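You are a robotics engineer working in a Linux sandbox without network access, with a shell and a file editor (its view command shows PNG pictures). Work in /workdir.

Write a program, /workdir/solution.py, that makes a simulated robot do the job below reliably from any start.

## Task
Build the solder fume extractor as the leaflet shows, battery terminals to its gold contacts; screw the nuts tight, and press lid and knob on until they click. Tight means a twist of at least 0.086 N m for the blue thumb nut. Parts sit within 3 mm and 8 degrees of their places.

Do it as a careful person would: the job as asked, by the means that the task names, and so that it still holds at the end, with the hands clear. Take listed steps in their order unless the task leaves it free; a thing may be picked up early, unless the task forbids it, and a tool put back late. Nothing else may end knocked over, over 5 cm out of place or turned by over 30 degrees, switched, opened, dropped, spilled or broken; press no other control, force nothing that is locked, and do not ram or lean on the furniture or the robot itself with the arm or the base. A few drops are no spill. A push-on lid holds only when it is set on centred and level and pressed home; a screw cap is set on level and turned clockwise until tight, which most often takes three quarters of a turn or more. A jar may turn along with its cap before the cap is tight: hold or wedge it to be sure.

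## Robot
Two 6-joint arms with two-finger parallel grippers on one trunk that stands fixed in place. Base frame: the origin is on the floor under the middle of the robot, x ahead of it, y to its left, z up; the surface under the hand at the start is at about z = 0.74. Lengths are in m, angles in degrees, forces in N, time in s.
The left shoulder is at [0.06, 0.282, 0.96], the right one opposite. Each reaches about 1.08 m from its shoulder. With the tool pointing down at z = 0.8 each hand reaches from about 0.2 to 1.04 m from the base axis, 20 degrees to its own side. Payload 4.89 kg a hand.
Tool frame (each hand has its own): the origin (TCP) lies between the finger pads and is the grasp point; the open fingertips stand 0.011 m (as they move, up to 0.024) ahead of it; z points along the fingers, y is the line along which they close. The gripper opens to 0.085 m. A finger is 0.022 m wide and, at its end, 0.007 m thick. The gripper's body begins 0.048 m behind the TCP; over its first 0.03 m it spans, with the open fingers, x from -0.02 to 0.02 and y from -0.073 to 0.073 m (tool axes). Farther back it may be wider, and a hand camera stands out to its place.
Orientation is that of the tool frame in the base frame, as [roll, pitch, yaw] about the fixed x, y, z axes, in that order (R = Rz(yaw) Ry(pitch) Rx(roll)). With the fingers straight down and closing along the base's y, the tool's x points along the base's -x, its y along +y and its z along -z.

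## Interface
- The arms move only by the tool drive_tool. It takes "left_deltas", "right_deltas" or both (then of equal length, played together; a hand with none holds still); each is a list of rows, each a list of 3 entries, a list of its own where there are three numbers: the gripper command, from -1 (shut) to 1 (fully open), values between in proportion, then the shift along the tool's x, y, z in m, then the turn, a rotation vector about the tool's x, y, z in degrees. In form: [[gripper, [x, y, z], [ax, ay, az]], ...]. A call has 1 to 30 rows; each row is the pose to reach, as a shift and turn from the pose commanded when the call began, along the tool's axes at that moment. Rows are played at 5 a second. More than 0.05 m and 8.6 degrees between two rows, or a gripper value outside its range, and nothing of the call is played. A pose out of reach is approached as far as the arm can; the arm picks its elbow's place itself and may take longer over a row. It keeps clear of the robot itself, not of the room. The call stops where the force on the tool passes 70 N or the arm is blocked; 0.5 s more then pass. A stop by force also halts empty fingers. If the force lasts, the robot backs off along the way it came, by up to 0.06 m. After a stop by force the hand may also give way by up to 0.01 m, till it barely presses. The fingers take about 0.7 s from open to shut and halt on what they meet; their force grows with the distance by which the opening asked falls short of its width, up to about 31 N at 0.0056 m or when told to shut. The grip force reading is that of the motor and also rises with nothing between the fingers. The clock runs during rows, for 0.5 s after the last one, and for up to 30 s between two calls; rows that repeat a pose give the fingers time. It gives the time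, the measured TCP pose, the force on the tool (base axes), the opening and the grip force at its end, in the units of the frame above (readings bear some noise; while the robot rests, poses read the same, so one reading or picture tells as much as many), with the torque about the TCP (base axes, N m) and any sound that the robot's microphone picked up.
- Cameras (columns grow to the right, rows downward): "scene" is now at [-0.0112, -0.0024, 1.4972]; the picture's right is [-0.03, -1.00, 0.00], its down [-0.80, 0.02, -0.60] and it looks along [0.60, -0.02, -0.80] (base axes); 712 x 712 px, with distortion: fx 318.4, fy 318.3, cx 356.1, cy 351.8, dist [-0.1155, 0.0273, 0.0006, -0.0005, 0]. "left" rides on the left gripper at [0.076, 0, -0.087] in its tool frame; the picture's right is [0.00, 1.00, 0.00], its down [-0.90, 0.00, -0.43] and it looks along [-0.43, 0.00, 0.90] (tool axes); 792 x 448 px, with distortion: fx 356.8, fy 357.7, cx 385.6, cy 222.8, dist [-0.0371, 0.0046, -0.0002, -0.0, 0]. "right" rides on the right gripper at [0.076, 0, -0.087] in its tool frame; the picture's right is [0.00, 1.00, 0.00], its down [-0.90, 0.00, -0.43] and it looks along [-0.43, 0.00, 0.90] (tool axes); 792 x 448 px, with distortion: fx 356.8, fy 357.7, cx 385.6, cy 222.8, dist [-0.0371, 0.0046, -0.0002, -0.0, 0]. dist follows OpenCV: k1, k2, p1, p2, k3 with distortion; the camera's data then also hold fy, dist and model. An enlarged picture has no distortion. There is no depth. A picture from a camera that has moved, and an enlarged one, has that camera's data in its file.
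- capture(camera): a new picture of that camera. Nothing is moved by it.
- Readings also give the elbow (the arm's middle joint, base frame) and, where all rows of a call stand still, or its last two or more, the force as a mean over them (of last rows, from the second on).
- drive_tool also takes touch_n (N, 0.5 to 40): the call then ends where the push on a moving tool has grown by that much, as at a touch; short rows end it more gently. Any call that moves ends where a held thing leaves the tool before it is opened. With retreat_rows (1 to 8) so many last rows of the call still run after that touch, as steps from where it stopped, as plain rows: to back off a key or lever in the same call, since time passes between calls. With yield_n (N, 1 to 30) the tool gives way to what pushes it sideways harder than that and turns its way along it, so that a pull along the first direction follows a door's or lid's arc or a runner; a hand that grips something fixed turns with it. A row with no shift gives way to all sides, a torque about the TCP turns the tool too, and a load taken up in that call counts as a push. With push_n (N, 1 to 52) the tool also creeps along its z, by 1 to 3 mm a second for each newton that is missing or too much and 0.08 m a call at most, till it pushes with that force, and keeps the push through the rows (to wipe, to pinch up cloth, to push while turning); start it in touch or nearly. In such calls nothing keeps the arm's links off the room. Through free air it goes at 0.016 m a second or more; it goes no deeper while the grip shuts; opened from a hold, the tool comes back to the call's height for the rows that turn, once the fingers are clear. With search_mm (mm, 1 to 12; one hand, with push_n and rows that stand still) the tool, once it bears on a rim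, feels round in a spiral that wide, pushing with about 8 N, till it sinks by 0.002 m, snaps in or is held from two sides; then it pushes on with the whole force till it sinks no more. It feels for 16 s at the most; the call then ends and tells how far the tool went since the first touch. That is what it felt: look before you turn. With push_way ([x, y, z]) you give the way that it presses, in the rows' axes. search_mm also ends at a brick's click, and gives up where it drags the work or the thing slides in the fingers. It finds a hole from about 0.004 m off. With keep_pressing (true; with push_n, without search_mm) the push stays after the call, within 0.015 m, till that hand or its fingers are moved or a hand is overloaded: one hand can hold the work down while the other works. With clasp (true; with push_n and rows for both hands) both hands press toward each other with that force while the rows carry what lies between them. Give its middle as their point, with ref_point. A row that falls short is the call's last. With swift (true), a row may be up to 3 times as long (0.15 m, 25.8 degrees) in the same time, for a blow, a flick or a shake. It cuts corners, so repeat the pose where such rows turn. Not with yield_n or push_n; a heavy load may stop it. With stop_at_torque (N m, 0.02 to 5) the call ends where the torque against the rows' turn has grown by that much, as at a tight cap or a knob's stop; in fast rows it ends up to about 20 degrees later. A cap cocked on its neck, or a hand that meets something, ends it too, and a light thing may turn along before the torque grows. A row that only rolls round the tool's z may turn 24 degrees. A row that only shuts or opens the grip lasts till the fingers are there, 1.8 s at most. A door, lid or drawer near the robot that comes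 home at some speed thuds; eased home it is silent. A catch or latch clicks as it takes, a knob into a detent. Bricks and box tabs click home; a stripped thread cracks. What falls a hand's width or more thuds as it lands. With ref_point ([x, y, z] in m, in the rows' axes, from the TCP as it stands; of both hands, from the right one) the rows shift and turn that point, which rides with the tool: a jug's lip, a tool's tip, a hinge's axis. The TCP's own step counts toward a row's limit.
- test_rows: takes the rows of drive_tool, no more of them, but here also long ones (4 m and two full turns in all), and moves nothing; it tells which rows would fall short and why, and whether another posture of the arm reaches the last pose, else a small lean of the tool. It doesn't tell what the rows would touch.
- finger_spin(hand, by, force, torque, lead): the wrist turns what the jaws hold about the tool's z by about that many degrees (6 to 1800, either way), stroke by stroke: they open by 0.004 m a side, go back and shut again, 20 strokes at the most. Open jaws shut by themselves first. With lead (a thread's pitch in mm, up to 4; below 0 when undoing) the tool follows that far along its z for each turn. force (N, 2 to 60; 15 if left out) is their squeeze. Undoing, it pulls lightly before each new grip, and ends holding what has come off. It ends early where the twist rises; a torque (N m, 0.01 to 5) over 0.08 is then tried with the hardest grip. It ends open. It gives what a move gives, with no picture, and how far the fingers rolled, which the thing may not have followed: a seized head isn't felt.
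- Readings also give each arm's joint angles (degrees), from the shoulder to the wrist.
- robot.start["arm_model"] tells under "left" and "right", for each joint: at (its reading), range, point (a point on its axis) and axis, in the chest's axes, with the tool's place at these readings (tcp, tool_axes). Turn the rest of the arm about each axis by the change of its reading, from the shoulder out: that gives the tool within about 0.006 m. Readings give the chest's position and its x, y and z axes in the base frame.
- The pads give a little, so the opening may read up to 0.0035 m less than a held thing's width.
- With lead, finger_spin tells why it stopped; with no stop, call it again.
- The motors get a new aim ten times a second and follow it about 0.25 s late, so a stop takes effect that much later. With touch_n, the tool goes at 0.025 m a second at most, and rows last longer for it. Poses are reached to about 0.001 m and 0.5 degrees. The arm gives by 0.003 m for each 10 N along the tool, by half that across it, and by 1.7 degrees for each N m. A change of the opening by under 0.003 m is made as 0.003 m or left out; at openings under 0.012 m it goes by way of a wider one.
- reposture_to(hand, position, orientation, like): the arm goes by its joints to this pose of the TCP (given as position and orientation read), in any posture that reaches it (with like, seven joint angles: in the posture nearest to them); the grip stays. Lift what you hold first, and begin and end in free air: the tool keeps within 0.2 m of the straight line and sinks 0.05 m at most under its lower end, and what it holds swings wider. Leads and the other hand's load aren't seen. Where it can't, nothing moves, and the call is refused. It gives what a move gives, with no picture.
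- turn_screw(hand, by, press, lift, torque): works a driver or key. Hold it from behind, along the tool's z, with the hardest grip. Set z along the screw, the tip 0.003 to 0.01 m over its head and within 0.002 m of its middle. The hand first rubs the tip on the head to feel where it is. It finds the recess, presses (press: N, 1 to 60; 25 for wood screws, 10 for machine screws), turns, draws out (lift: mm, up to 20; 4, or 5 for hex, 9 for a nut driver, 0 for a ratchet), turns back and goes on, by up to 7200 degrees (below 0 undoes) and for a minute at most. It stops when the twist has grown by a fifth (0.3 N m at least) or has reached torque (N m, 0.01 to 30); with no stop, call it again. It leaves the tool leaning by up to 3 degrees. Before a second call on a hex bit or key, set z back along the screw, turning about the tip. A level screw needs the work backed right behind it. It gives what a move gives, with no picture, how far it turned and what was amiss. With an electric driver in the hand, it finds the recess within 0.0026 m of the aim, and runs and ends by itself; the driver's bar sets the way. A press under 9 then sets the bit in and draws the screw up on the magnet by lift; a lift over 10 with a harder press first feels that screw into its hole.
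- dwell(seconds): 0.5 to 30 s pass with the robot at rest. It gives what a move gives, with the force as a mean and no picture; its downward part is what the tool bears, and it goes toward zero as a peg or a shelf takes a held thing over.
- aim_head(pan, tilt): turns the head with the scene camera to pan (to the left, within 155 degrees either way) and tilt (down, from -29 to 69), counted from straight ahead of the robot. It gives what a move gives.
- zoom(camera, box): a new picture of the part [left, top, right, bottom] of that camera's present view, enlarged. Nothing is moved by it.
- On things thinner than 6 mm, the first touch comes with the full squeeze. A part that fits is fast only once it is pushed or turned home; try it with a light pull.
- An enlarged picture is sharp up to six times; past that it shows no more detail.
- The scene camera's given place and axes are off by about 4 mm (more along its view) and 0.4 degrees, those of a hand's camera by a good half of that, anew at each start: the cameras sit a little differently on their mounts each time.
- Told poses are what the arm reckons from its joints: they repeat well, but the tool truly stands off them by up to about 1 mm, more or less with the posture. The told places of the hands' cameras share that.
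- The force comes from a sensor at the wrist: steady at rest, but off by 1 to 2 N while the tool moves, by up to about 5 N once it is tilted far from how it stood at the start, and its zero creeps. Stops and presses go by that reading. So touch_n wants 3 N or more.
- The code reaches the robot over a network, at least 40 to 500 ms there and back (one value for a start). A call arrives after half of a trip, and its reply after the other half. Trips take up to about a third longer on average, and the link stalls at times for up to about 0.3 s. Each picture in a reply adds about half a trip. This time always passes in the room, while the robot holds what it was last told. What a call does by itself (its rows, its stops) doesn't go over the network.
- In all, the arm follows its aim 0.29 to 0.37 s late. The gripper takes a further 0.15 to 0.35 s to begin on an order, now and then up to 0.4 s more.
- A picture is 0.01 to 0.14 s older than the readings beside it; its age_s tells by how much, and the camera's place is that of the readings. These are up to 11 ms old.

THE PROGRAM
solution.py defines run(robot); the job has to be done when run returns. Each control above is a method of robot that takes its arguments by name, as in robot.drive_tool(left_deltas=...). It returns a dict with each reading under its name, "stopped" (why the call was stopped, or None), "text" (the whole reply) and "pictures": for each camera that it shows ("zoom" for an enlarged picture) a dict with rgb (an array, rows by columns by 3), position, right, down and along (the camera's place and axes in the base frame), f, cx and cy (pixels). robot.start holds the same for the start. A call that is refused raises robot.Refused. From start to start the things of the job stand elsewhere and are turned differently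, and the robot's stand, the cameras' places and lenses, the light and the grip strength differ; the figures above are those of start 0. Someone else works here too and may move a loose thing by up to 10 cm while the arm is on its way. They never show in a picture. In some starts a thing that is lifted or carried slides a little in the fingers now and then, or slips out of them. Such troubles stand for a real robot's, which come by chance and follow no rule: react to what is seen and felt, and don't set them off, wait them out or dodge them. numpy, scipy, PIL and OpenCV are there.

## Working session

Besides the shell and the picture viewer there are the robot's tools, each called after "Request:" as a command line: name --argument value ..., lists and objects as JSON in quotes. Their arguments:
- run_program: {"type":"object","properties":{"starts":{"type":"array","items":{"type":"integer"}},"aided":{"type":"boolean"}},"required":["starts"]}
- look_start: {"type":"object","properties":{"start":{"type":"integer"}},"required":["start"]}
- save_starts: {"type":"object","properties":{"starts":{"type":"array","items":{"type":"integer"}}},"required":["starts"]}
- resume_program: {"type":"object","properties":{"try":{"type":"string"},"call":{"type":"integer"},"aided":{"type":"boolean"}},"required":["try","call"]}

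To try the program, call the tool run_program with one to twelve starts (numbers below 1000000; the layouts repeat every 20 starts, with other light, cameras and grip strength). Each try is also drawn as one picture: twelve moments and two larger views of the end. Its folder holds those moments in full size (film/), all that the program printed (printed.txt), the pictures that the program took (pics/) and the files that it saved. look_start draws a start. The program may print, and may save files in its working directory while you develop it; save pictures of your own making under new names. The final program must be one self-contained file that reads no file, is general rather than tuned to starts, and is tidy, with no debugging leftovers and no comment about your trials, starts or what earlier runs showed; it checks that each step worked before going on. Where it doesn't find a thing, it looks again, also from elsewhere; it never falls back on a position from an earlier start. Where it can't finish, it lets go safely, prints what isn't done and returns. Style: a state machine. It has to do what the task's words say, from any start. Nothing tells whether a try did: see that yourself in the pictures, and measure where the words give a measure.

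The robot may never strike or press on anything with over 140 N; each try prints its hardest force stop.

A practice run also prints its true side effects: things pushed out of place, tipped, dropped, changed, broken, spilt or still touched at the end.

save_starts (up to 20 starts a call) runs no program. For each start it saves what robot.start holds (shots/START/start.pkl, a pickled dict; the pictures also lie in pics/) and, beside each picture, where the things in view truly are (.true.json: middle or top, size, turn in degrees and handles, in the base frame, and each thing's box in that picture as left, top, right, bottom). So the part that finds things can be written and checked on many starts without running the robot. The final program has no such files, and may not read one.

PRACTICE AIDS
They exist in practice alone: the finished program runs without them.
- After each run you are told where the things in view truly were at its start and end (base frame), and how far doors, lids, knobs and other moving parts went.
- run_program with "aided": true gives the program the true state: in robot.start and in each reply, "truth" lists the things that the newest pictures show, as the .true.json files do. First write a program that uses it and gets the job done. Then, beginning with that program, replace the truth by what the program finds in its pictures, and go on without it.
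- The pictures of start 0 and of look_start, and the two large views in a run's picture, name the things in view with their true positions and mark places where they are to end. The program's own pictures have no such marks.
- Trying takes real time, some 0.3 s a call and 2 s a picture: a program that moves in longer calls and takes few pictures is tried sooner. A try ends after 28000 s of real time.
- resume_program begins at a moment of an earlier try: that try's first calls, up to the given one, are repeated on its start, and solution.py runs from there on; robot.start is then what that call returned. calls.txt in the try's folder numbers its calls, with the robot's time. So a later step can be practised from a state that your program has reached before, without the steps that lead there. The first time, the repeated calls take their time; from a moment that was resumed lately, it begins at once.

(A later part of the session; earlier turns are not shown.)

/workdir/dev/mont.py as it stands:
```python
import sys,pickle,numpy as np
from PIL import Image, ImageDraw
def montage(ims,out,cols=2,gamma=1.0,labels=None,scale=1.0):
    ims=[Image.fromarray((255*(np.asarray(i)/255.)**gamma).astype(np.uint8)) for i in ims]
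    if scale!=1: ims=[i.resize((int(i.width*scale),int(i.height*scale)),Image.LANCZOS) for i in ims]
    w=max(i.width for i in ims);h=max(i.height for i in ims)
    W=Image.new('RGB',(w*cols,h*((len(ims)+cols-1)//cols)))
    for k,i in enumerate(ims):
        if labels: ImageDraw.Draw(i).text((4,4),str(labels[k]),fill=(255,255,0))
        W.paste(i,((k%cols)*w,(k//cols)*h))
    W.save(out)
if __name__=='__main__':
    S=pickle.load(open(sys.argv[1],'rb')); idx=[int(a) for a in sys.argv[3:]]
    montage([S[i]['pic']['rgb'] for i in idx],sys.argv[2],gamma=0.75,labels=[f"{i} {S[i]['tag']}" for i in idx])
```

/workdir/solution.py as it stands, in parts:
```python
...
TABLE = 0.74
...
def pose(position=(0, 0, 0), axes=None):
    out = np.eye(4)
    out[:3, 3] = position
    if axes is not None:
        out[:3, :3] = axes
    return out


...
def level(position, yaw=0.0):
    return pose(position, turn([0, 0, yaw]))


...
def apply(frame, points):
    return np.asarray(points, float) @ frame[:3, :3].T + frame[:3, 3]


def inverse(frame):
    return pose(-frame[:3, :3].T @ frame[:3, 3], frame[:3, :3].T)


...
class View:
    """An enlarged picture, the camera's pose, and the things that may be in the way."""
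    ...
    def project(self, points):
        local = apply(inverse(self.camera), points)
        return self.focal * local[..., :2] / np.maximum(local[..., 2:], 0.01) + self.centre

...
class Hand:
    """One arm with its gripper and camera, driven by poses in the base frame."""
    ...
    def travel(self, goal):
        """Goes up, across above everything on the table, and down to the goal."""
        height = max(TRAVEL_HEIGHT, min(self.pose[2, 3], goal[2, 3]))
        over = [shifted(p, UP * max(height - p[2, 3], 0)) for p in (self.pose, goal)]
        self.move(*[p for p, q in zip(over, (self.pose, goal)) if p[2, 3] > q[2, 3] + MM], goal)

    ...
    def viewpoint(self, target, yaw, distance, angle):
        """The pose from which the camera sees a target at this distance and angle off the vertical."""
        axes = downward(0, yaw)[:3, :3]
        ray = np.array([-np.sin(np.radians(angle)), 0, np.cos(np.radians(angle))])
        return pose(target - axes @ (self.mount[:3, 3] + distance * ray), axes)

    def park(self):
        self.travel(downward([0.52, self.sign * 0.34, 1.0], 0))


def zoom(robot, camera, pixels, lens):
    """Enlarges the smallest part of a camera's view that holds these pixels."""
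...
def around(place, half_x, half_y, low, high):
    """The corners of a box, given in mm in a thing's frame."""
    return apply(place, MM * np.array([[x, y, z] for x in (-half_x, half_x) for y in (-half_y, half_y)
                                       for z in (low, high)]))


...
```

```bash
cd /workdir; cat dev/src/c_parts.py dev/src/d_hand.py
```

```text
# ---------------------------------------------------------------- the kit

# The base's frame lies on the table under its middle, with x toward the knob
# and y toward the gold contacts. A part's frame lies under its middle. All in mm.
DECK, STUD_TOP = 22.0, 94.0
STACK_X, BAY_X, SHAFT_X = -42.0, 30.0, 70.0
CORNERS = [(-25, -25), (25, 25), (-25, 25), (25, -25)]


def base_shape():
    shape = Shape(2.0)
    shape.body(87.85, 45.8, 9.75, [(0, 0), (0, 20.4), (0.2, 21.2), (0.8, 21.8), (1.6, DECK)], foot=False)
    shape.posts.clear()
    shape.core(87.85, 45.8, 9.75, 0, 20.4)
    for k, half in enumerate((9, 15.5, 18, 19, 18, 15.5, 9)):
        for y in (6 * k - 19.24, 6 * k - 16.76):
            shape.line((STACK_X - half, y), (STACK_X + half, y), DECK)
    shape.body(15.75, 26.85, 0, [(0, DECK), (0, 29.8)], at=(BAY_X, 0), foot=False)
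    shape.spacing = 0.8
    for x, y in CORNERS:
        at = (STACK_X + x, y)
        shape.round(2.05, [(0, 85), (0, 92.7), (1.09, STUD_TOP)], at=at, foot=False)
        shape.disc(0.96, STUD_TOP, at).core(2.05, 2.05, 2.05, DECK, 92.7, at)
    at = (SHAFT_X, 0)
    shape.round(2.88, [(0, 28), (0, 34.8), (0.88, 35.8)], at=at, foot=False)
    shape.disc(2.0, 35.8, at).core(2.88, 2.88, 2.88, DECK, 34.8, at)
    hexagon = [(SHAFT_X + 6.05 * np.sin(a), 6.05 * np.cos(a)) for a in np.arange(7) * np.pi / 3]
    for start, end in zip(hexagon, hexagon[1:]):
        shape.line(start, end, 24.05)
    return shape


def frame_shape(height):
    """The square frame with four holes that duct, fan and guard share."""
    shape = Shape(0.8)
    for at in CORNERS:
        shape.disc(2.57, height, at)
    shape.spacing = 1.5
    shape.body(29.87, 29.87, 5.2, [(0, 0.2), (0, height - 0.25), (0.25, height)])
    return shape.core(29.87, 29.87, 5.2, 0, height - 0.25)


def fan_shape():
    shape = frame_shape(25).disc(28.23, 25).disc(10.47, 24.4)
    for side in (-1.38, 1.38):
        for a, b in ((13, 25), (-25, -13)):
            shape.line((a, side), (b, side), 25).line((side, a), (side, b), 25)
    return shape


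def guard_shape():
    shape = frame_shape(2.9).round(21.97, [(0, 2.9), (0, 13)], foot=False).core(22, 22, 22, 2.9, 13)
    for radius in (19.87, 16.03, 14.07, 10.45, 8.49):
        shape.disc(radius, 13)
    return shape


def drum_shape(radius, profile, spacing, **options):
    shape = Shape(spacing).round(radius, profile, **options)
    return shape.core(radius, radius, radius, profile[0][1], profile[1][1])


def box_shape(half_x, half_y, radius, height, bevel, at=(0, 0)):
    shape = Shape(1.3).body(half_x, half_y, radius, [(0, 0), (0, height - bevel), (bevel, height)], at=at)
    return shape.core(half_x, half_y, radius, 0, height - bevel, at)


@dataclass(eq=False)
class Part:
    name: str
    shape: Shape
    colour: str
    height: float       # mm
    width: float        # mm between the fingers, along the part's y
    tips: float         # mm from its underside up to the fingertips
    symmetry: float     # degrees after which it looks the same; 0 if it is round
    entry: float        # mm: the height at which it meets its guide on the base
    seat: tuple         # mm, in the base's frame
    fixing: str = "loose"

    def seat_on(self, base):
        return base @ pose(np.multiply(self.seat, MM))

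    def top_of(self, place):
        return apply(place, UP * self.height * MM)


BASE = Part("base", base_shape(), "black", DECK, 92, 0, 360, 0, (0, 0, 0))
NUT_SHAPE = drum_shape(8.85, [(0, 8.3), (0, 19.2), (1.0, 20.4)], 0.8, bevels=True).disc(2.31, 20.4)
STEPS = [
    Part("carbon filter", drum_shape(23, [(0, 0), (0, 16)], 1.5).disc(21.5, 16), "black",
         16, 46, 6, 0, 26, (STACK_X, 0, DECK)),
    Part("dust filter", drum_shape(23.05, [(0, 2.9), (0, 14.1), (0.9, 15)], 1.5), "white",
         15, 46, 5, 0, 38, (STACK_X, 0, 36)),
    Part("fan duct", frame_shape(32).disc(25.57, 32), "orange",
         32, 60, 14, 90, STUD_TOP, (STACK_X, 0, DECK)),
    Part("fan", fan_shape(), "yellow", 25, 60, 9, 90, STUD_TOP, (STACK_X, 0, 54)),
    Part("finger guard", guard_shape(), "orange", 13, 44, 4.5, 90, STUD_TOP, (STACK_X, 0, 79)),
    *[Part(f"thumb nut {k + 1}", NUT_SHAPE, "blue", 20.4, 18, 12, 0, STUD_TOP, (STACK_X + x, y, 82), "screw")
      for k, (x, y) in enumerate(CORNERS)],
    Part("battery", box_shape(12.92, 22.53, 1, 17.3, 1.0, (0, -1.5)).mark(11.05, 4.82, 0, 17.3, (0, 12.75)),
         "green", 17.3, 48, 9.5, 360, 30, (BAY_X, 0, DECK)),
    Part("battery lid", box_shape(18.19, 29.36, 0, 21, 0.25), "orange",
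         21, 59, 8, 180, 30, (BAY_X, 0, DECK), "click"),
    Part("speed knob", drum_shape(9.48, [(0, -0.4), (0, 15.4), (1.05, 17.3)], 0.8).disc(8.43, 17.3), "metal",
         17.3, 19.5, 6, 0, 35.8, (SHAFT_X, 0, 26), "click"),
]


# -------------------------------------------------------------- the hands

FULL_OPENING = 0.0852
TRAVEL_HEIGHT = 0.91


def finger_reach(opening):
    """How far the fingertips stand ahead of the TCP; they swing forward as they close."""
    return 0.0572 * np.sqrt(1 - (opening / 0.1143 - 0.103) ** 2) - 0.0328


def finger_shape(opening):
    """The two fingers with their links, in the tool's frame."""
    inner, tip = opening / 2 / MM, finger_reach(opening) / MM
    shape = Shape()
    for side in (-1, 1):
        shape.core(11, 4.5, 0, tip - 38, tip, (0, side * (inner + 4)))
        shape.core(14, 12, 0, tip - 45, tip - 18, (0, side * (inner + 15)))
        shape.core(20, 23, 0, -70, tip - 37, (0, side * (inner + 23)))
    return shape


class Hand:
    """One arm with its gripper and camera, driven by poses in the base frame."""

    def __init__(self, robot, side):
        self.robot, self.side = robot, side
        self.sign = 1 if side == "left" else -1
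        self.grip = 1.0
        self.mount_error = None
        self.read(robot.start)
        self.lens = robot.start["pictures"][side]
        self.mount = inverse(self.pose) @ View(self.lens).told

    def read(self, reply):
        self.reply = reply
        axes = Rotation.from_euler("xyz", reply[f"{self.side}_orientation"], degrees=True)
        self.pose = pose(reply[f"{self.side}_position"], axes.as_matrix())
        self.opening = reply[f"{self.side}_opening"]
        self.force = np.array(reply.get(f"{self.side}_mean force", reply[f"{self.side}_contact_force"]))
        return reply

    def heading(self, position):
        """Which way the arm's plane points when the tool hangs at this position."""
        ahead, aside = position[0] - 0.06, position[1] - self.sign * 0.42
        return np.degrees(np.arctan2(aside, ahead) + self.sign * np.arcsin(0.1335 / np.hypot(ahead, aside)))

    def wrist_angle(self, position, yaw):
        return wrap(yaw - self.heading(position))

    def play(self, path, **options):
        """Drives through a list of poses. Gives why it was stopped, or None."""
        for first in range(0, len(path), 30):
            steps = [inverse(self.pose) @ goal for goal in path[first:first + 30]]
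            rows = [[self.grip, step[:3, 3].tolist(), turn_of(step[:3, :3]).tolist()] for step in steps]
            if self.read(self.robot.drive_tool(**{f"{self.side}_deltas": rows}, **options))["stopped"]:
                return self.reply["stopped"]
        return None

    def line(self, start, goal, stride):
        """Poses along a straight line; the wrist turns the way that its joint allows."""
        yaws = [self.heading(p[:3, 3]) + self.wrist_angle(p[:3, 3], yaw_of(p)) for p in (start, goal)]
        leans = [turn_of(downward(0, yaw)[:3, :3].T @ p[:3, :3]) for yaw, p in zip(yaws, (start, goal))]
        swing = abs(yaws[1] - yaws[0]) + np.linalg.norm(leans[1] - leans[0])
        count = int(max(np.linalg.norm(goal[:3, 3] - start[:3, 3]) / stride, swing / 8.0)) + 1
        path = []
        for share in np.arange(1, count + 1) / count:
            step = downward(start[:3, 3] + share * (goal[:3, 3] - start[:3, 3]),
                            yaws[0] + share * (yaws[1] - yaws[0]))
            path.append(step @ pose(axes=turn(leans[0] + share * (leans[1] - leans[0]))))
        return path

    def move(self, *goals, stride=0.035):
        path, start = [], self.pose
        for goal in goals:
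            path += self.line(start, goal, stride)
            start = goal
        stopped = self.play(path + path[-1:])
        if stopped:
            raise Trouble(f"the {self.side} arm was stopped: {stopped}")

    def travel(self, goal):
        """Goes up, across above everything on the table, and down to the goal."""
        height = max(TRAVEL_HEIGHT, min(self.pose[2, 3], goal[2, 3]))
        over = [shifted(p, UP * max(height - p[2, 3], 0)) for p in (self.pose, goal)]
        self.move(*[p for p, q in zip(over, (self.pose, goal)) if p[2, 3] > q[2, 3] + MM], goal)

    def settle(self, goal, tolerance=0.3 * MM):
        """Corrects the last fractions of a millimetre, which the joints' friction leaves."""
        for _ in range(6):
            shift = goal[:3, 3] - self.pose[:3, 3]
            swing = turn_of(goal[:3, :3] @ self.pose[:3, :3].T)
            if np.linalg.norm(shift[:2]) < tolerance and abs(swing[2]) < 0.3:
                return
            self.play([nudged(self.pose, 0.65 * np.array([*shift, *np.radians(swing)]))])

    def lower(self, distance, stride, touch):
        """Goes straight down till it touches. Gives whether it did."""
        count = int(distance / stride) + 1
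        path = [shifted(self.pose, -UP * distance * (k + 1) / count) for k in range(count)]
        return self.play(path, touch_n=touch) is not None

    def set_opening(self, opening):
        self.grip = float(np.clip(2 * opening / FULL_OPENING - 1, -1, 1))

    def work_fingers(self, opening):
        self.set_opening(opening)
        self.play([self.pose] * 3)

    def look(self, points, blockers=()):
        """An enlarged picture that takes in these points."""
        local = apply(inverse(self.pose @ self.mount), points)
        pixels = self.lens["f"] * local[:, :2] / np.maximum(local[:, 2:], 0.02)
        picture = zoom(self.robot, self.side, pixels + [self.lens["cx"], self.lens["cy"]], self.lens)
        return View(picture, self.mount_error, [(finger_shape(self.opening), self.pose), *blockers])

    def viewpoint(self, target, yaw, distance, angle):
        """The pose from which the camera sees a target at this distance and angle off the vertical."""
        axes = downward(0, yaw)[:3, :3]
        ray = np.array([-np.sin(np.radians(angle)), 0, np.cos(np.radians(angle))])
        return pose(target - axes @ (self.mount[:3, 3] + distance * ray), axes)

    def park(self):
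        self.travel(downward([0.52, self.sign * 0.34, 1.0], 0))


def zoom(robot, camera, pixels, lens):
    """Enlarges the smallest part of a camera's view that holds these pixels."""
    size = np.array(lens["rgb"].shape[1::-1])
    low, high = np.clip(pixels.min(0), 0, size), np.clip(pixels.max(0), 0, size)
    half = size * np.clip(((high - low) / size).max(), 1 / 6, 1) / 2
    middle = np.clip((low + high) / 2, half, size - half)
    box = [int(round(v)) for v in (*(middle - half), *(middle + half))]
    return robot.zoom(camera=camera, box=box)["pictures"]["zoom"]


def around(place, half_x, half_y, low, high):
    """The corners of a box, given in mm in a thing's frame."""
    return apply(place, MM * np.array([[x, y, z] for x in (-half_x, half_x) for y in (-half_y, half_y)
                                       for z in (low, high)]))


class Trouble(Exception):
    """Something went wrong that the present state cannot mend."""
```

```bash
cd /workdir; cat dev/src/e_proto.py; cat dev/measure.py
```

```text
import pickle, time
TRUE={'carbon filter':'carbon filter','dust filter':'dust filter','fan duct':'fan duct','fan':'extractor fan','finger guard':'finger guard','battery':'nine volt battery','battery lid':'battery lid','speed knob':'speed knob'}
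LOG=[]
class Spy:
    def __init__(s,r): s.r=r; s.start=r.start; s.Refused=r.Refused; s.n=0
    def __getattr__(s,name):
        def f(**k):
            out=getattr(s.r,name)(**k); s.n+=1
            extra={a:b for a,b in out.items() if not any(a.startswith(p) for p in('left_','right_','chest','head','time','text','truth','pictures','stopped','left joints','right joints'))}
            opts={a:b for a,b in k.items() if 'deltas' not in a}
            if name!='zoom' and (opts or out['stopped'] or extra):
                h='left' if 'left_deltas' in k or k.get('hand')=='left' else 'right'
                lines=[l for l in out['text'].split('\n') if not l.startswith(('left_','right_','chest','head','time','left joints','right joints'))]
                print('   #',s.n,out['time'],name,opts,out[h+'_position'],out[h+'_orientation'],'F',out[h+'_contact_force'],'T',out[h+'_ft_torque'],out[h+'_opening'],lines)
            return out
        return f
def show(p): return '%s %s'%(np.round(p[:3,3]*1000,1),np.round(turn_of(p[:3,:3]),1))
def keep(tag,view,shape,place,share):
    img=(255*(view.rgb/255.)**0.75).astype(np.uint8)
    for u,v in view.project(view.edges(shape,place)[0]): cv2.circle(img,(int(u*16),int(v*16)),14,(255,0,0),-1,cv2.LINE_AA,4)
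    cv2.imwrite('f%03d_%s.jpg'%(len(LOG),tag.replace(' ','_')),img[...,::-1]); LOG.append(tag)
    print('  ',len(LOG)-1,tag,show(place),'share %.2f'%share)
def do_calibrate(hand,base,placed=()):
    sight=[]
    for yaw,dist,ang,sh in ((0,0.29,25,0.07),(75,0.27,25,0),(-75,0.27,25,0),(0,0.29,25,-0.07),(0,0.23,20,0)):
        hand.travel(hand.viewpoint(base[:3,3]+[0,sh,0.04],yaw,dist,ang))
        v=hand.look(around(base,98,56,22,50),placed)
        p,s=locate(v,BASE.shape,base,0.01,3,(5,5,5,0.5,0.5,3)); keep('calib',v,BASE.shape,p,s)
        sight.append((v,p))
    hand.mount_error,miss=calibrate(sight)
    print('mount',show(hand.mount_error),np.round(turn_of(hand.mount_error[:3,:3]),3),miss)
def run(robot):
    robot=Spy(robot)
    T=robot.start['truth']; nuts=[t for t in T if 'nut' in t['name']]; T={t['name']:t for t in T}
    base=level([*T['extractor base']['centre'][:2],TABLE],T['extractor base']['yaw'])
    H={s:Hand(robot,s) for s in('left','right')}
    for h in H.values(): h.park()
    hand=None; done=[]
    for part in STEPS:
        t=nuts.pop() if 'nut' in part.name else T[TRUE[part.name]]
        at=level([*t['centre'][:2],0.744],t['yaw'])
        new=H['left' if at[1,3]>-0.03 else 'right']
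        if hand is not None and hand is not new: hand.park()
        hand=new
        blk=lambda: [(p.shape,p.seat_on(base)) for p in done]
        if hand.mount_error is None: do_calibrate(hand,base,blk())
        print('==',part.name,robot.n)
        yaw=0 if not part.symmetry else wrap(t['yaw'],min(part.symmetry,180))
        def grasp_pose(at,yaw): return downward(at[:3,3]+UP*(part.tips*MM+finger_reach(part.width*MM)),yaw)
        hand.set_opening((part.width+14)*MM)
        hand.travel(shifted(grasp_pose(at,yaw),UP*0.045))
        R=part.width/2+12
        v=hand.look(around(at,R,R,0,part.height))
        at,s=locate(v,part.shape,at,0.006,4 if part.symmetry else 0,(3,3,2,0,0,3 if part.symmetry else 0)); keep('see '+part.name,v,part.shape,at,s)
        if part.symmetry: yaw=yaw+wrap(yaw_of(at)-yaw,90)
        g=grasp_pose(at,yaw)
        hand.move(shifted(g,UP*(part.height-part.tips+6)*MM))
        hand.play(hand.line(hand.pose,g,0.004),touch_n=5)
        hand.settle(g,0.5*MM)
        hand.work_fingers((part.width-10)*MM)
        print('  opening',hand.opening,hand.reply[hand.side+'_grip_force'],hand.force)
        held=inverse(hand.pose)@at
        hand.move(shifted(hand.pose,UP*0.04),stride=0.015)
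        def see_held(held):
            at=hand.pose@held; R=part.width/2+6
            v=hand.look(around(at,R,R,0,part.height))
            p,s=locate(v,part.shape,at,0.003,2 if part.symmetry else 0,(2,2,2,1,1,2 if part.symmetry else 0)); keep('held '+part.name,v,part.shape,p,s)
            h2=inverse(hand.pose)@p
            print('     held',np.round(h2[:3,3]*1000,2),'was',np.round(held[:3,3]*1000,2),'turn',np.round(turn_of(h2[:3,:3]@held[:3,:3].T),2),hand.opening)
            return h2
        held=see_held(held)
        rel=yaw_of(hand.pose)-yaw_of(hand.pose@held)
        per=part.symmetry or (90 if part.fixing=='loose' else 0)
        if part.symmetry: pyaw=wrap(yaw_of(base)+rel,per)
        elif per: pyaw=wrap(yaw_of(base),90)
        else: pyaw=0
        def goal(z):
            seat=part.seat_on(base); seat[2,3]=base[2,3]+z*MM
            y=pyaw+wrap(yaw_of(base)+(rel if part.symmetry else 0)-pyaw,90) if per else pyaw
            R=downward(0,y)[:3,:3]
            return pose(seat[:3,3]-R@held[:3,3],R)
        over=goal(125); over=shifted(over,-over[:3,0]*0.04)
        hand.travel(over)
        v=hand.look(around(base,92,50,22,60),blk()+[(part.shape,hand.pose@held)])
        base,s=locate(v,BASE.shape,base,0.006,3,(3,3,1,0,0,3)); keep('base',v,BASE.shape,base,s)
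        hand.move(goal(110)); hand.move(goal(part.entry+8))
        held=see_held(held); rel=yaw_of(hand.pose)-yaw_of(hand.pose@held)
        hand.move(goal(part.entry+2)); hand.settle(goal(part.entry+2))
        print('  aligned',np.round((hand.pose[:3,3]-goal(part.entry+2)[:3,3])*1000,1))
        zz=lambda: round(((hand.pose@held)[2,3]-base[2,3])*1000,1)
        hit=hand.lower(0.007,0.001,4); print('  z',zz(),hit)
        if not hit and zz()>part.seat[2]+4:
            hit=hand.lower((zz()-part.seat[2]-3)*MM,0.003,4); print('  z',zz(),hit)
        if not hit:
            hit=hand.lower((zz()-part.seat[2]+4)*MM,0.001,4); print('  z',zz(),hit)
        if part.fixing=='click':
            hand.play([hand.pose]*12,push_n=28); print('  z',zz())
        if part.fixing=='screw':
            for i in range(6):
                r=hand.read(robot.finger_spin(hand=hand.side,by=720,force=15,torque=0.12,lead=0.7)); print('  z',zz()); 
                if 'tight' in r['text'] or 'twist' in r['text'] or r['stopped']: break
        hand.work_fingers((part.width+8)*MM)
        hand.move(shifted(hand.pose,UP*max(0.05,0.875-hand.pose[2,3])),stride=0.02)
        seat=part.seat_on(base); R=part.width/2+10
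        v=hand.look(around(seat,R,R,0,part.height+8),[(BASE.shape,base)]+blk())
        p,s=locate(v,part.shape,seat,0.004,2 if part.symmetry else 0,(2,2,4,1,1,2 if part.symmetry else 0)); keep('seated '+part.name,v,part.shape,p,s)
        print('   in base frame',show(inverse(base)@p))
        done.append(part)
    hand.park()
import sys,pickle
exec(open('/workdir/dev/src/a_geom.py').read()); exec(open('/workdir/dev/src/b_view.py').read())
sys.path.insert(0,'/workdir/dev')
from mont import montage
def draw(view,shape,place,img=None,col=(255,0,0)):
    img=(255*(view.rgb/255.)**0.75).astype(np.uint8) if img is None else img
    pts,_,_=view.edges(shape,place)
    for u,v in view.project(pts): cv2.circle(img,(int(u*16),int(v*16)),14,col,-1,cv2.LINE_AA,4)
    return img
def bundle(items,mount=None,free_mount=True,iters=14,reach0=2.0,mount_prior=(3,3,3,.3,.3,.3),verbose=True):
    """items: dict(make,dims,free,views,place,zfree)"""
    mount=np.eye(4) if mount is None else mount
    for it in range(iters):
        reach=max(0.45,reach0*0.8**it)*MM
        offs=[];n=6
        for I in items: offs.append(n); n+=6+len(I['free'])
        H=np.zeros((n,n));g=np.zeros(n)
        sp=np.array([*np.multiply(mount_prior[:3],MM),*np.radians(mount_prior[3:])]) if free_mount else np.full(6,1e-9)
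        H[:6,:6]+=np.diag(sp**-2)
        if free_mount: g[:6]-=np.r_[mount[:3,3],np.radians(turn_of(mount[:3,:3]))]/sp**2
        for I,o in zip(items,offs):
            sh=I['make'](**I['dims']); k=len(I['free'])
            H[o:o+6,o:o+6]+=np.diag(np.array([0.1,0.1,I.get('zs',1e-9),1e-9,1e-9,I.get('ys',1)])**-2.)
            H[o+6:o+6+k,o+6:o+6+k]+=np.eye(k)/0.3**2
            I['sh']=[]
            for v in I['views']:
                v.camera=v.told@mount
                A,B,m,w,s=edge_equations(v,sh,I['place'],reach); I['sh'].append(round(s,2))
                if not len(m): continue
                pts,tan,idx=v.edges(sh,I['place']); eye=apply(inverse(I['place']),v.camera[:3,3])
                J=np.zeros((len(m),n)); J[:,:6]=B; J[:,o:o+6]=A
                base=sh.edges(eye)[0]
                for j,name in enumerate(I['free']):
                    d=dict(I['dims']); d[name]+=1e-5
                    p2=I['make'](**d).edges(eye)[0]
                    if len(p2)!=len(base): continue
                    dp=((p2-base)[idx]/1e-5)@I['place'][:3,:3].T
                    J[:,o+6+j]=(A[:,:3]*dp).sum(1)
                w=w/(0.2*MM)**2
                H+=J.T@(J*w[:,None]); g+=J.T@(m*w)
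        x=np.linalg.solve(H,g)
        mount=mount@pose(x[:3],turn(np.degrees(x[3:6])))
        for I,o in zip(items,offs):
            I['place']=nudged(I['place'],x[o:o+6])
            for j,name in enumerate(I['free']): I['dims'][name]+=x[o+6+j]
    if verbose:
        print('mount',np.round(mount[:3,3]*1000,2),np.round(turn_of(mount[:3,:3]),3))
        for I in items: print(I['make'].__name__,np.round(I['place'][:3,3]*1000,2),round(yaw_of(I['place']),2),{k:round(float(v),2) for k,v in I['dims'].items()},I['sh'])
    return mount
```

View /workdir/start0/pics/000_scene.png

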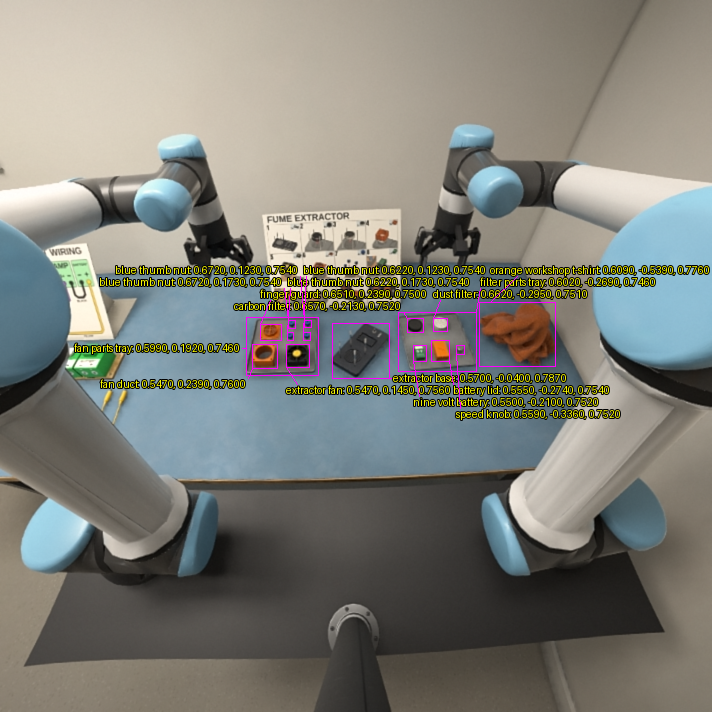

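```bash
cd /workdir; ls runs/006_start0 | head -80; ls runs/006_start0/pics | head; ls shots/3 shots/3/pics; cat shots/3/pics/*scene.true.json | head -c 3000; cat dev/mont.py
```

```text
calls.txt
f000_calib.jpg
f001_calib.jpg
f002_calib.jpg
f003_calib.jpg
f004_calib.jpg
f005_see_carbon_filter.jpg
f006_held_carbon_filter.jpg
f007_base.jpg
f008_held_carbon_filter.jpg
f009_seated_carbon_filter.jpg
f010_see_dust_filter.jpg
f011_held_dust_filter.jpg
f012_base.jpg
f013_held_dust_filter.jpg
f014_seated_dust_filter.jpg
f015_calib.jpg
f016_calib.jpg
f017_calib.jpg
f018_calib.jpg
f019_calib.jpg
f020_see_fan_duct.jpg
f021_held_fan_duct.jpg
f022_base.jpg
f023_held_fan_duct.jpg
f024_seated_fan_duct.jpg
f025_see_fan.jpg
f026_held_fan.jpg
f027_base.jpg
f028_held_fan.jpg
f029_seated_fan.jpg
f030_see_finger_guard.jpg
f031_held_finger_guard.jpg
f032_base.jpg
f033_held_finger_guard.jpg
f034_seated_finger_guard.jpg
f035_see_thumb_nut_1.jpg
f036_held_thumb_nut_1.jpg
f037_base.jpg
f038_held_thumb_nut_1.jpg
f039_seated_thumb_nut_1.jpg
f040_see_thumb_nut_2.jpg
f041_held_thumb_nut_2.jpg
f042_base.jpg
f043_held_thumb_nut_2.jpg
f044_seated_thumb_nut_2.jpg
f045_see_thumb_nut_3.jpg
f046_held_thumb_nut_3.jpg
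f047_base.jpg
f048_held_thumb_nut_3.jpg
f049_seated_thumb_nut_3.jpg
f050_see_thumb_nut_4.jpg
f051_held_thumb_nut_4.jpg
f052_base.jpg
f053_held_thumb_nut_4.jpg
f054_seated_thumb_nut_4.jpg
f055_see_battery.jpg
f056_held_battery.jpg
f057_base.jpg
f058_held_battery.jpg
f059_seated_battery.jpg
f060_see_battery_lid.jpg
f061_held_battery_lid.jpg
f062_base.jpg
f063_held_battery_lid.jpg
f064_seated_battery_lid.jpg
f065_see_speed_knob.jpg
f066_held_speed_knob.jpg
f067_base.jpg
f068_held_speed_knob.jpg
f069_seated_speed_knob.jpg
film
film.png
pics
printed.txt
solution.py
000_left.json
000_left.png
000_right.json
000_right.png
000_scene.json
000_scene.png
005_zoom.json
005_zoom.png
007_zoom.json
007_zoom.png
shots/3:
pics
start.pkl

shots/3/pics:
000_left.json
000_left.png
000_left.true.json
000_right.json
000_right.png
000_right.true.json
000_scene.json
000_scene.png
000_scene.true.json
{"time_s": 0.0, "things": [{"name": "extractor base", "centre": [0.61, 0.011, 0.787], "size": [0.176, 0.092, 0.094], "yaw": -15.0, "tilt": 0, "foot_top_z": [0.74, 0.834], "box": [304, 383, 358, 450]}, {"name": "carbon filter", "centre": [0.657, -0.2, 0.752], "size": [0.046, 0.046, 0.016], "yaw": -90.0, "tilt": 0, "foot_top_z": [0.744, 0.76], "box": [407, 386, 427, 404]}, {"name": "dust filter", "centre": [0.657, -0.282, 0.751], "size": [0.046, 0.046, 0.015], "yaw": -90.0, "tilt": 0, "foot_top_z": [0.744, 0.759], "box": [439, 384, 459, 401]}, {"name": "fan duct", "centre": [0.547, 0.239, 0.76], "size": [0.06, 0.06, 0.032], "yaw": -90.0, "tilt": 0, "foot_top_z": [0.744, 0.776], "box": [215, 423, 249, 455]}, {"name": "extractor fan", "centre": [0.547, 0.145, 0.756], "size": [0.06, 0.06, 0.025], "yaw": -90.0, "tilt": 0, "foot_top_z": [0.744, 0.769], "box": [258, 423, 289, 453]}, {"name": "finger guard",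 "centre": [0.651, 0.239, 0.75], "size": [0.06, 0.06, 0.013], "yaw": -90.0, "tilt": 0, "foot_top_z": [0.744, 0.757], "box": [225, 397, 254, 418]}, {"name": "nine volt battery", "centre": [0.551, -0.19, 0.752], "size": [0.026, 0.048, 0.017], "yaw": -90.0, "tilt": 0, "foot_top_z": [0.744, 0.761], "box": [413, 419, 429, 441]}, {"name": "battery lid", "centre": [0.59, -0.246, 0.754], "size": [0.036, 0.059, 0.021], "yaw": 97.0, "tilt": 0, "foot_top_z": [0.744, 0.765], "box": [429, 401, 453, 428]}, {"name": "speed knob", "centre": [0.551, -0.316, 0.752], "size": [0.02, 0.02, 0.017], "yaw": -90.0, "tilt": 0, "foot_top_z": [0.744, 0.761], "box": [469, 421, 478, 432]}, {"name": "blue thumb nut", "centre": [0.622, 0.173, 0.754], "size": [0.018, 0.018, 0.02], "yaw": -90.0, "tilt": 0, "foot_top_z": [0.744, 0.764], "box": [261, 408, 269, 417]}, {"name": "blue thumb nut", "centre": [0.672, 0.173, 0.754], "size": [0.018, 0.018, 0.02], "yaw": -90.0, "tilt": 0, "foot_top_z": [0.744, 0.764], "box": [263, 393, 271, 402]}, {"name": "blue thumb nut", "centre": [0.622, 0.123, 0.754], "size": [0.018, 0.018, 0.02], "yaw": -90.0, "tilt": 0, "foot_top_z": [0.744, 0.764], "box": [282, 407, 289, 417]}, {"name": "blue thumb nut", "centre": [0.672, 0.123, 0.754], "size": [0.018, 0.018, 0.02], "yaw": -90.0, "tilt": 0, "foot_top_z": [0.744, 0.764], "box": [283, 392, 290, 401]}, {"name": "filter parts tray", "centre": [0.599, -0.252, 0.746], "size": [0.2, 0.21, 0.012], "yaw": -90.0, "tilt": 0, "foot_top_z": [0.74, 0.752], "box": [396, 378, 496, 454]}, {"name": "fan parts tray", "centre": [0.599, 0.192, 0.746], "size": [0.2, 0.21, 0.013], "yaw": -90.0, "tilt": 0, "foot_top_z": [0.74, 0.753], "box": [206, 387, 301, 465]}, {"name": "fume extractor leaflet", "centre": [0.876, -0.036, 0.873], "size": [0.42,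 0.193, 0.265], "yaw": -88.0, "tilt": 0, "foot_top_z": [0.74, 1.005], "box": [260, 248, 426, 372]}]}import sys,pickle,numpy as np
from PIL import Image, ImageDraw
def montage(ims,out,cols=2,gamma=1.0,labels=None,scale=1.0):
    ims=[Image.fromarray((255*(np.asarray(i)/255.)**gamma).astype(np.uint8)) for i in ims]
    if scale!=1: ims=[i.resize((int(i.width*scale),int(i.height*scale)),Image.LANCZOS) for i in ims]
    w=max(i.width for i in ims);h=max(i.height for i in ims)
    W=Image.new('RGB',(w*cols,h*((len(ims)+cols-1)//cols)))
    for k,i in enumerate(ims):
        if labels: ImageDraw.Draw(i).text((4,4),str(labels[k]),fill=(255,255,0))
        W.paste(i,((k%cols)*w,(k//cols)*h))
    W.save(out)
if __name__=='__main__':
    S=pickle.load(open(sys.argv[1],'rb')); idx=[int(a) for a in sys.argv[3:]]
    montage([S[i]['pic']['rgb'] for i in idx],sys.argv[2],gamma=0.75,labels=[f"{i} {S[i]['tag']}" for i in idx])
```

```bash
cd /workdir; cat > dev/src/x_gather.py <<'EOF'
import pickle
def run(robot):
    T=robot.start['truth']; TT={t['name']:t for t in T}
    base=level([*TT['extractor base']['centre'][:2],TABLE],TT['extractor base']['yaw'])
    H={s:Hand(robot,s) for s in('left','right')}
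    S=[]
    def slim(p): return {k:v for k,v in p.items()}
    for h in H.values(): h.park()
    r=robot.aim_head(pan=0,tilt=50)
    print(list(r.keys()), list(r['pictures'].keys()) if r.get('pictures') else None)
    r=robot.capture(camera='scene'); lens=r['pictures']['scene']; S.append(dict(tag='scene',pic=lens))
    cam=View(lens)
    for y in (0.22,0.05,-0.12,-0.29):
        pts=np.array([[x,y+dy,0.75] for x in(0.45,0.80) for dy in(-0.17,0.17)])
        S.append(dict(tag='tile',pic=zoom(robot,'scene',cam.project(pts),lens)))
    pts=np.array([[x,dy,0.75] for x in(0.45,0.80) for dy in(-0.48,0.4)])
    S.append(dict(tag='all',pic=zoom(robot,'scene',cam.project(pts),lens)))
    for side,h in H.items():
        def look(tag,pts):
            local=apply(inverse(h.pose@h.mount),pts)
            px=h.lens['f']*local[:,:2]/np.maximum(local[:,2:],0.02)
            pic=zoom(robot,side,px+[h.lens['cx'],h.lens['cy']],h.lens)
            S.append(dict(tag=tag,side=side,pic=pic,tool=h.pose.copy(),opening=h.opening))
        tray=TT['fan parts tray' if side=='left' else 'filter parts tray']
        h.travel(h.viewpoint(np.array(tray['centre']),0,0.36,20))
        look('tray',around(level(tray['centre']),0.15e3,0.2e3,0,10))
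        for yaw,dist,ang,sh in ((0,0.29,25,0.07),(75,0.27,25,0),(-75,0.27,25,0),(0,0.29,25,-0.07),(0,0.23,20,0)):
            h.travel(h.viewpoint(base[:3,3]+[0,sh,0.04],yaw,dist,ang))
            look('calib',around(base,98,56,22,50))
        h.park()
    pickle.dump(dict(truth=T,shots=S),open('shots.pkl','wb'))
EOF
cat dev/src/{a_geom,b_view,c_parts,d_hand,x_gather}.py > solution.py
```

```text
(no output)
```

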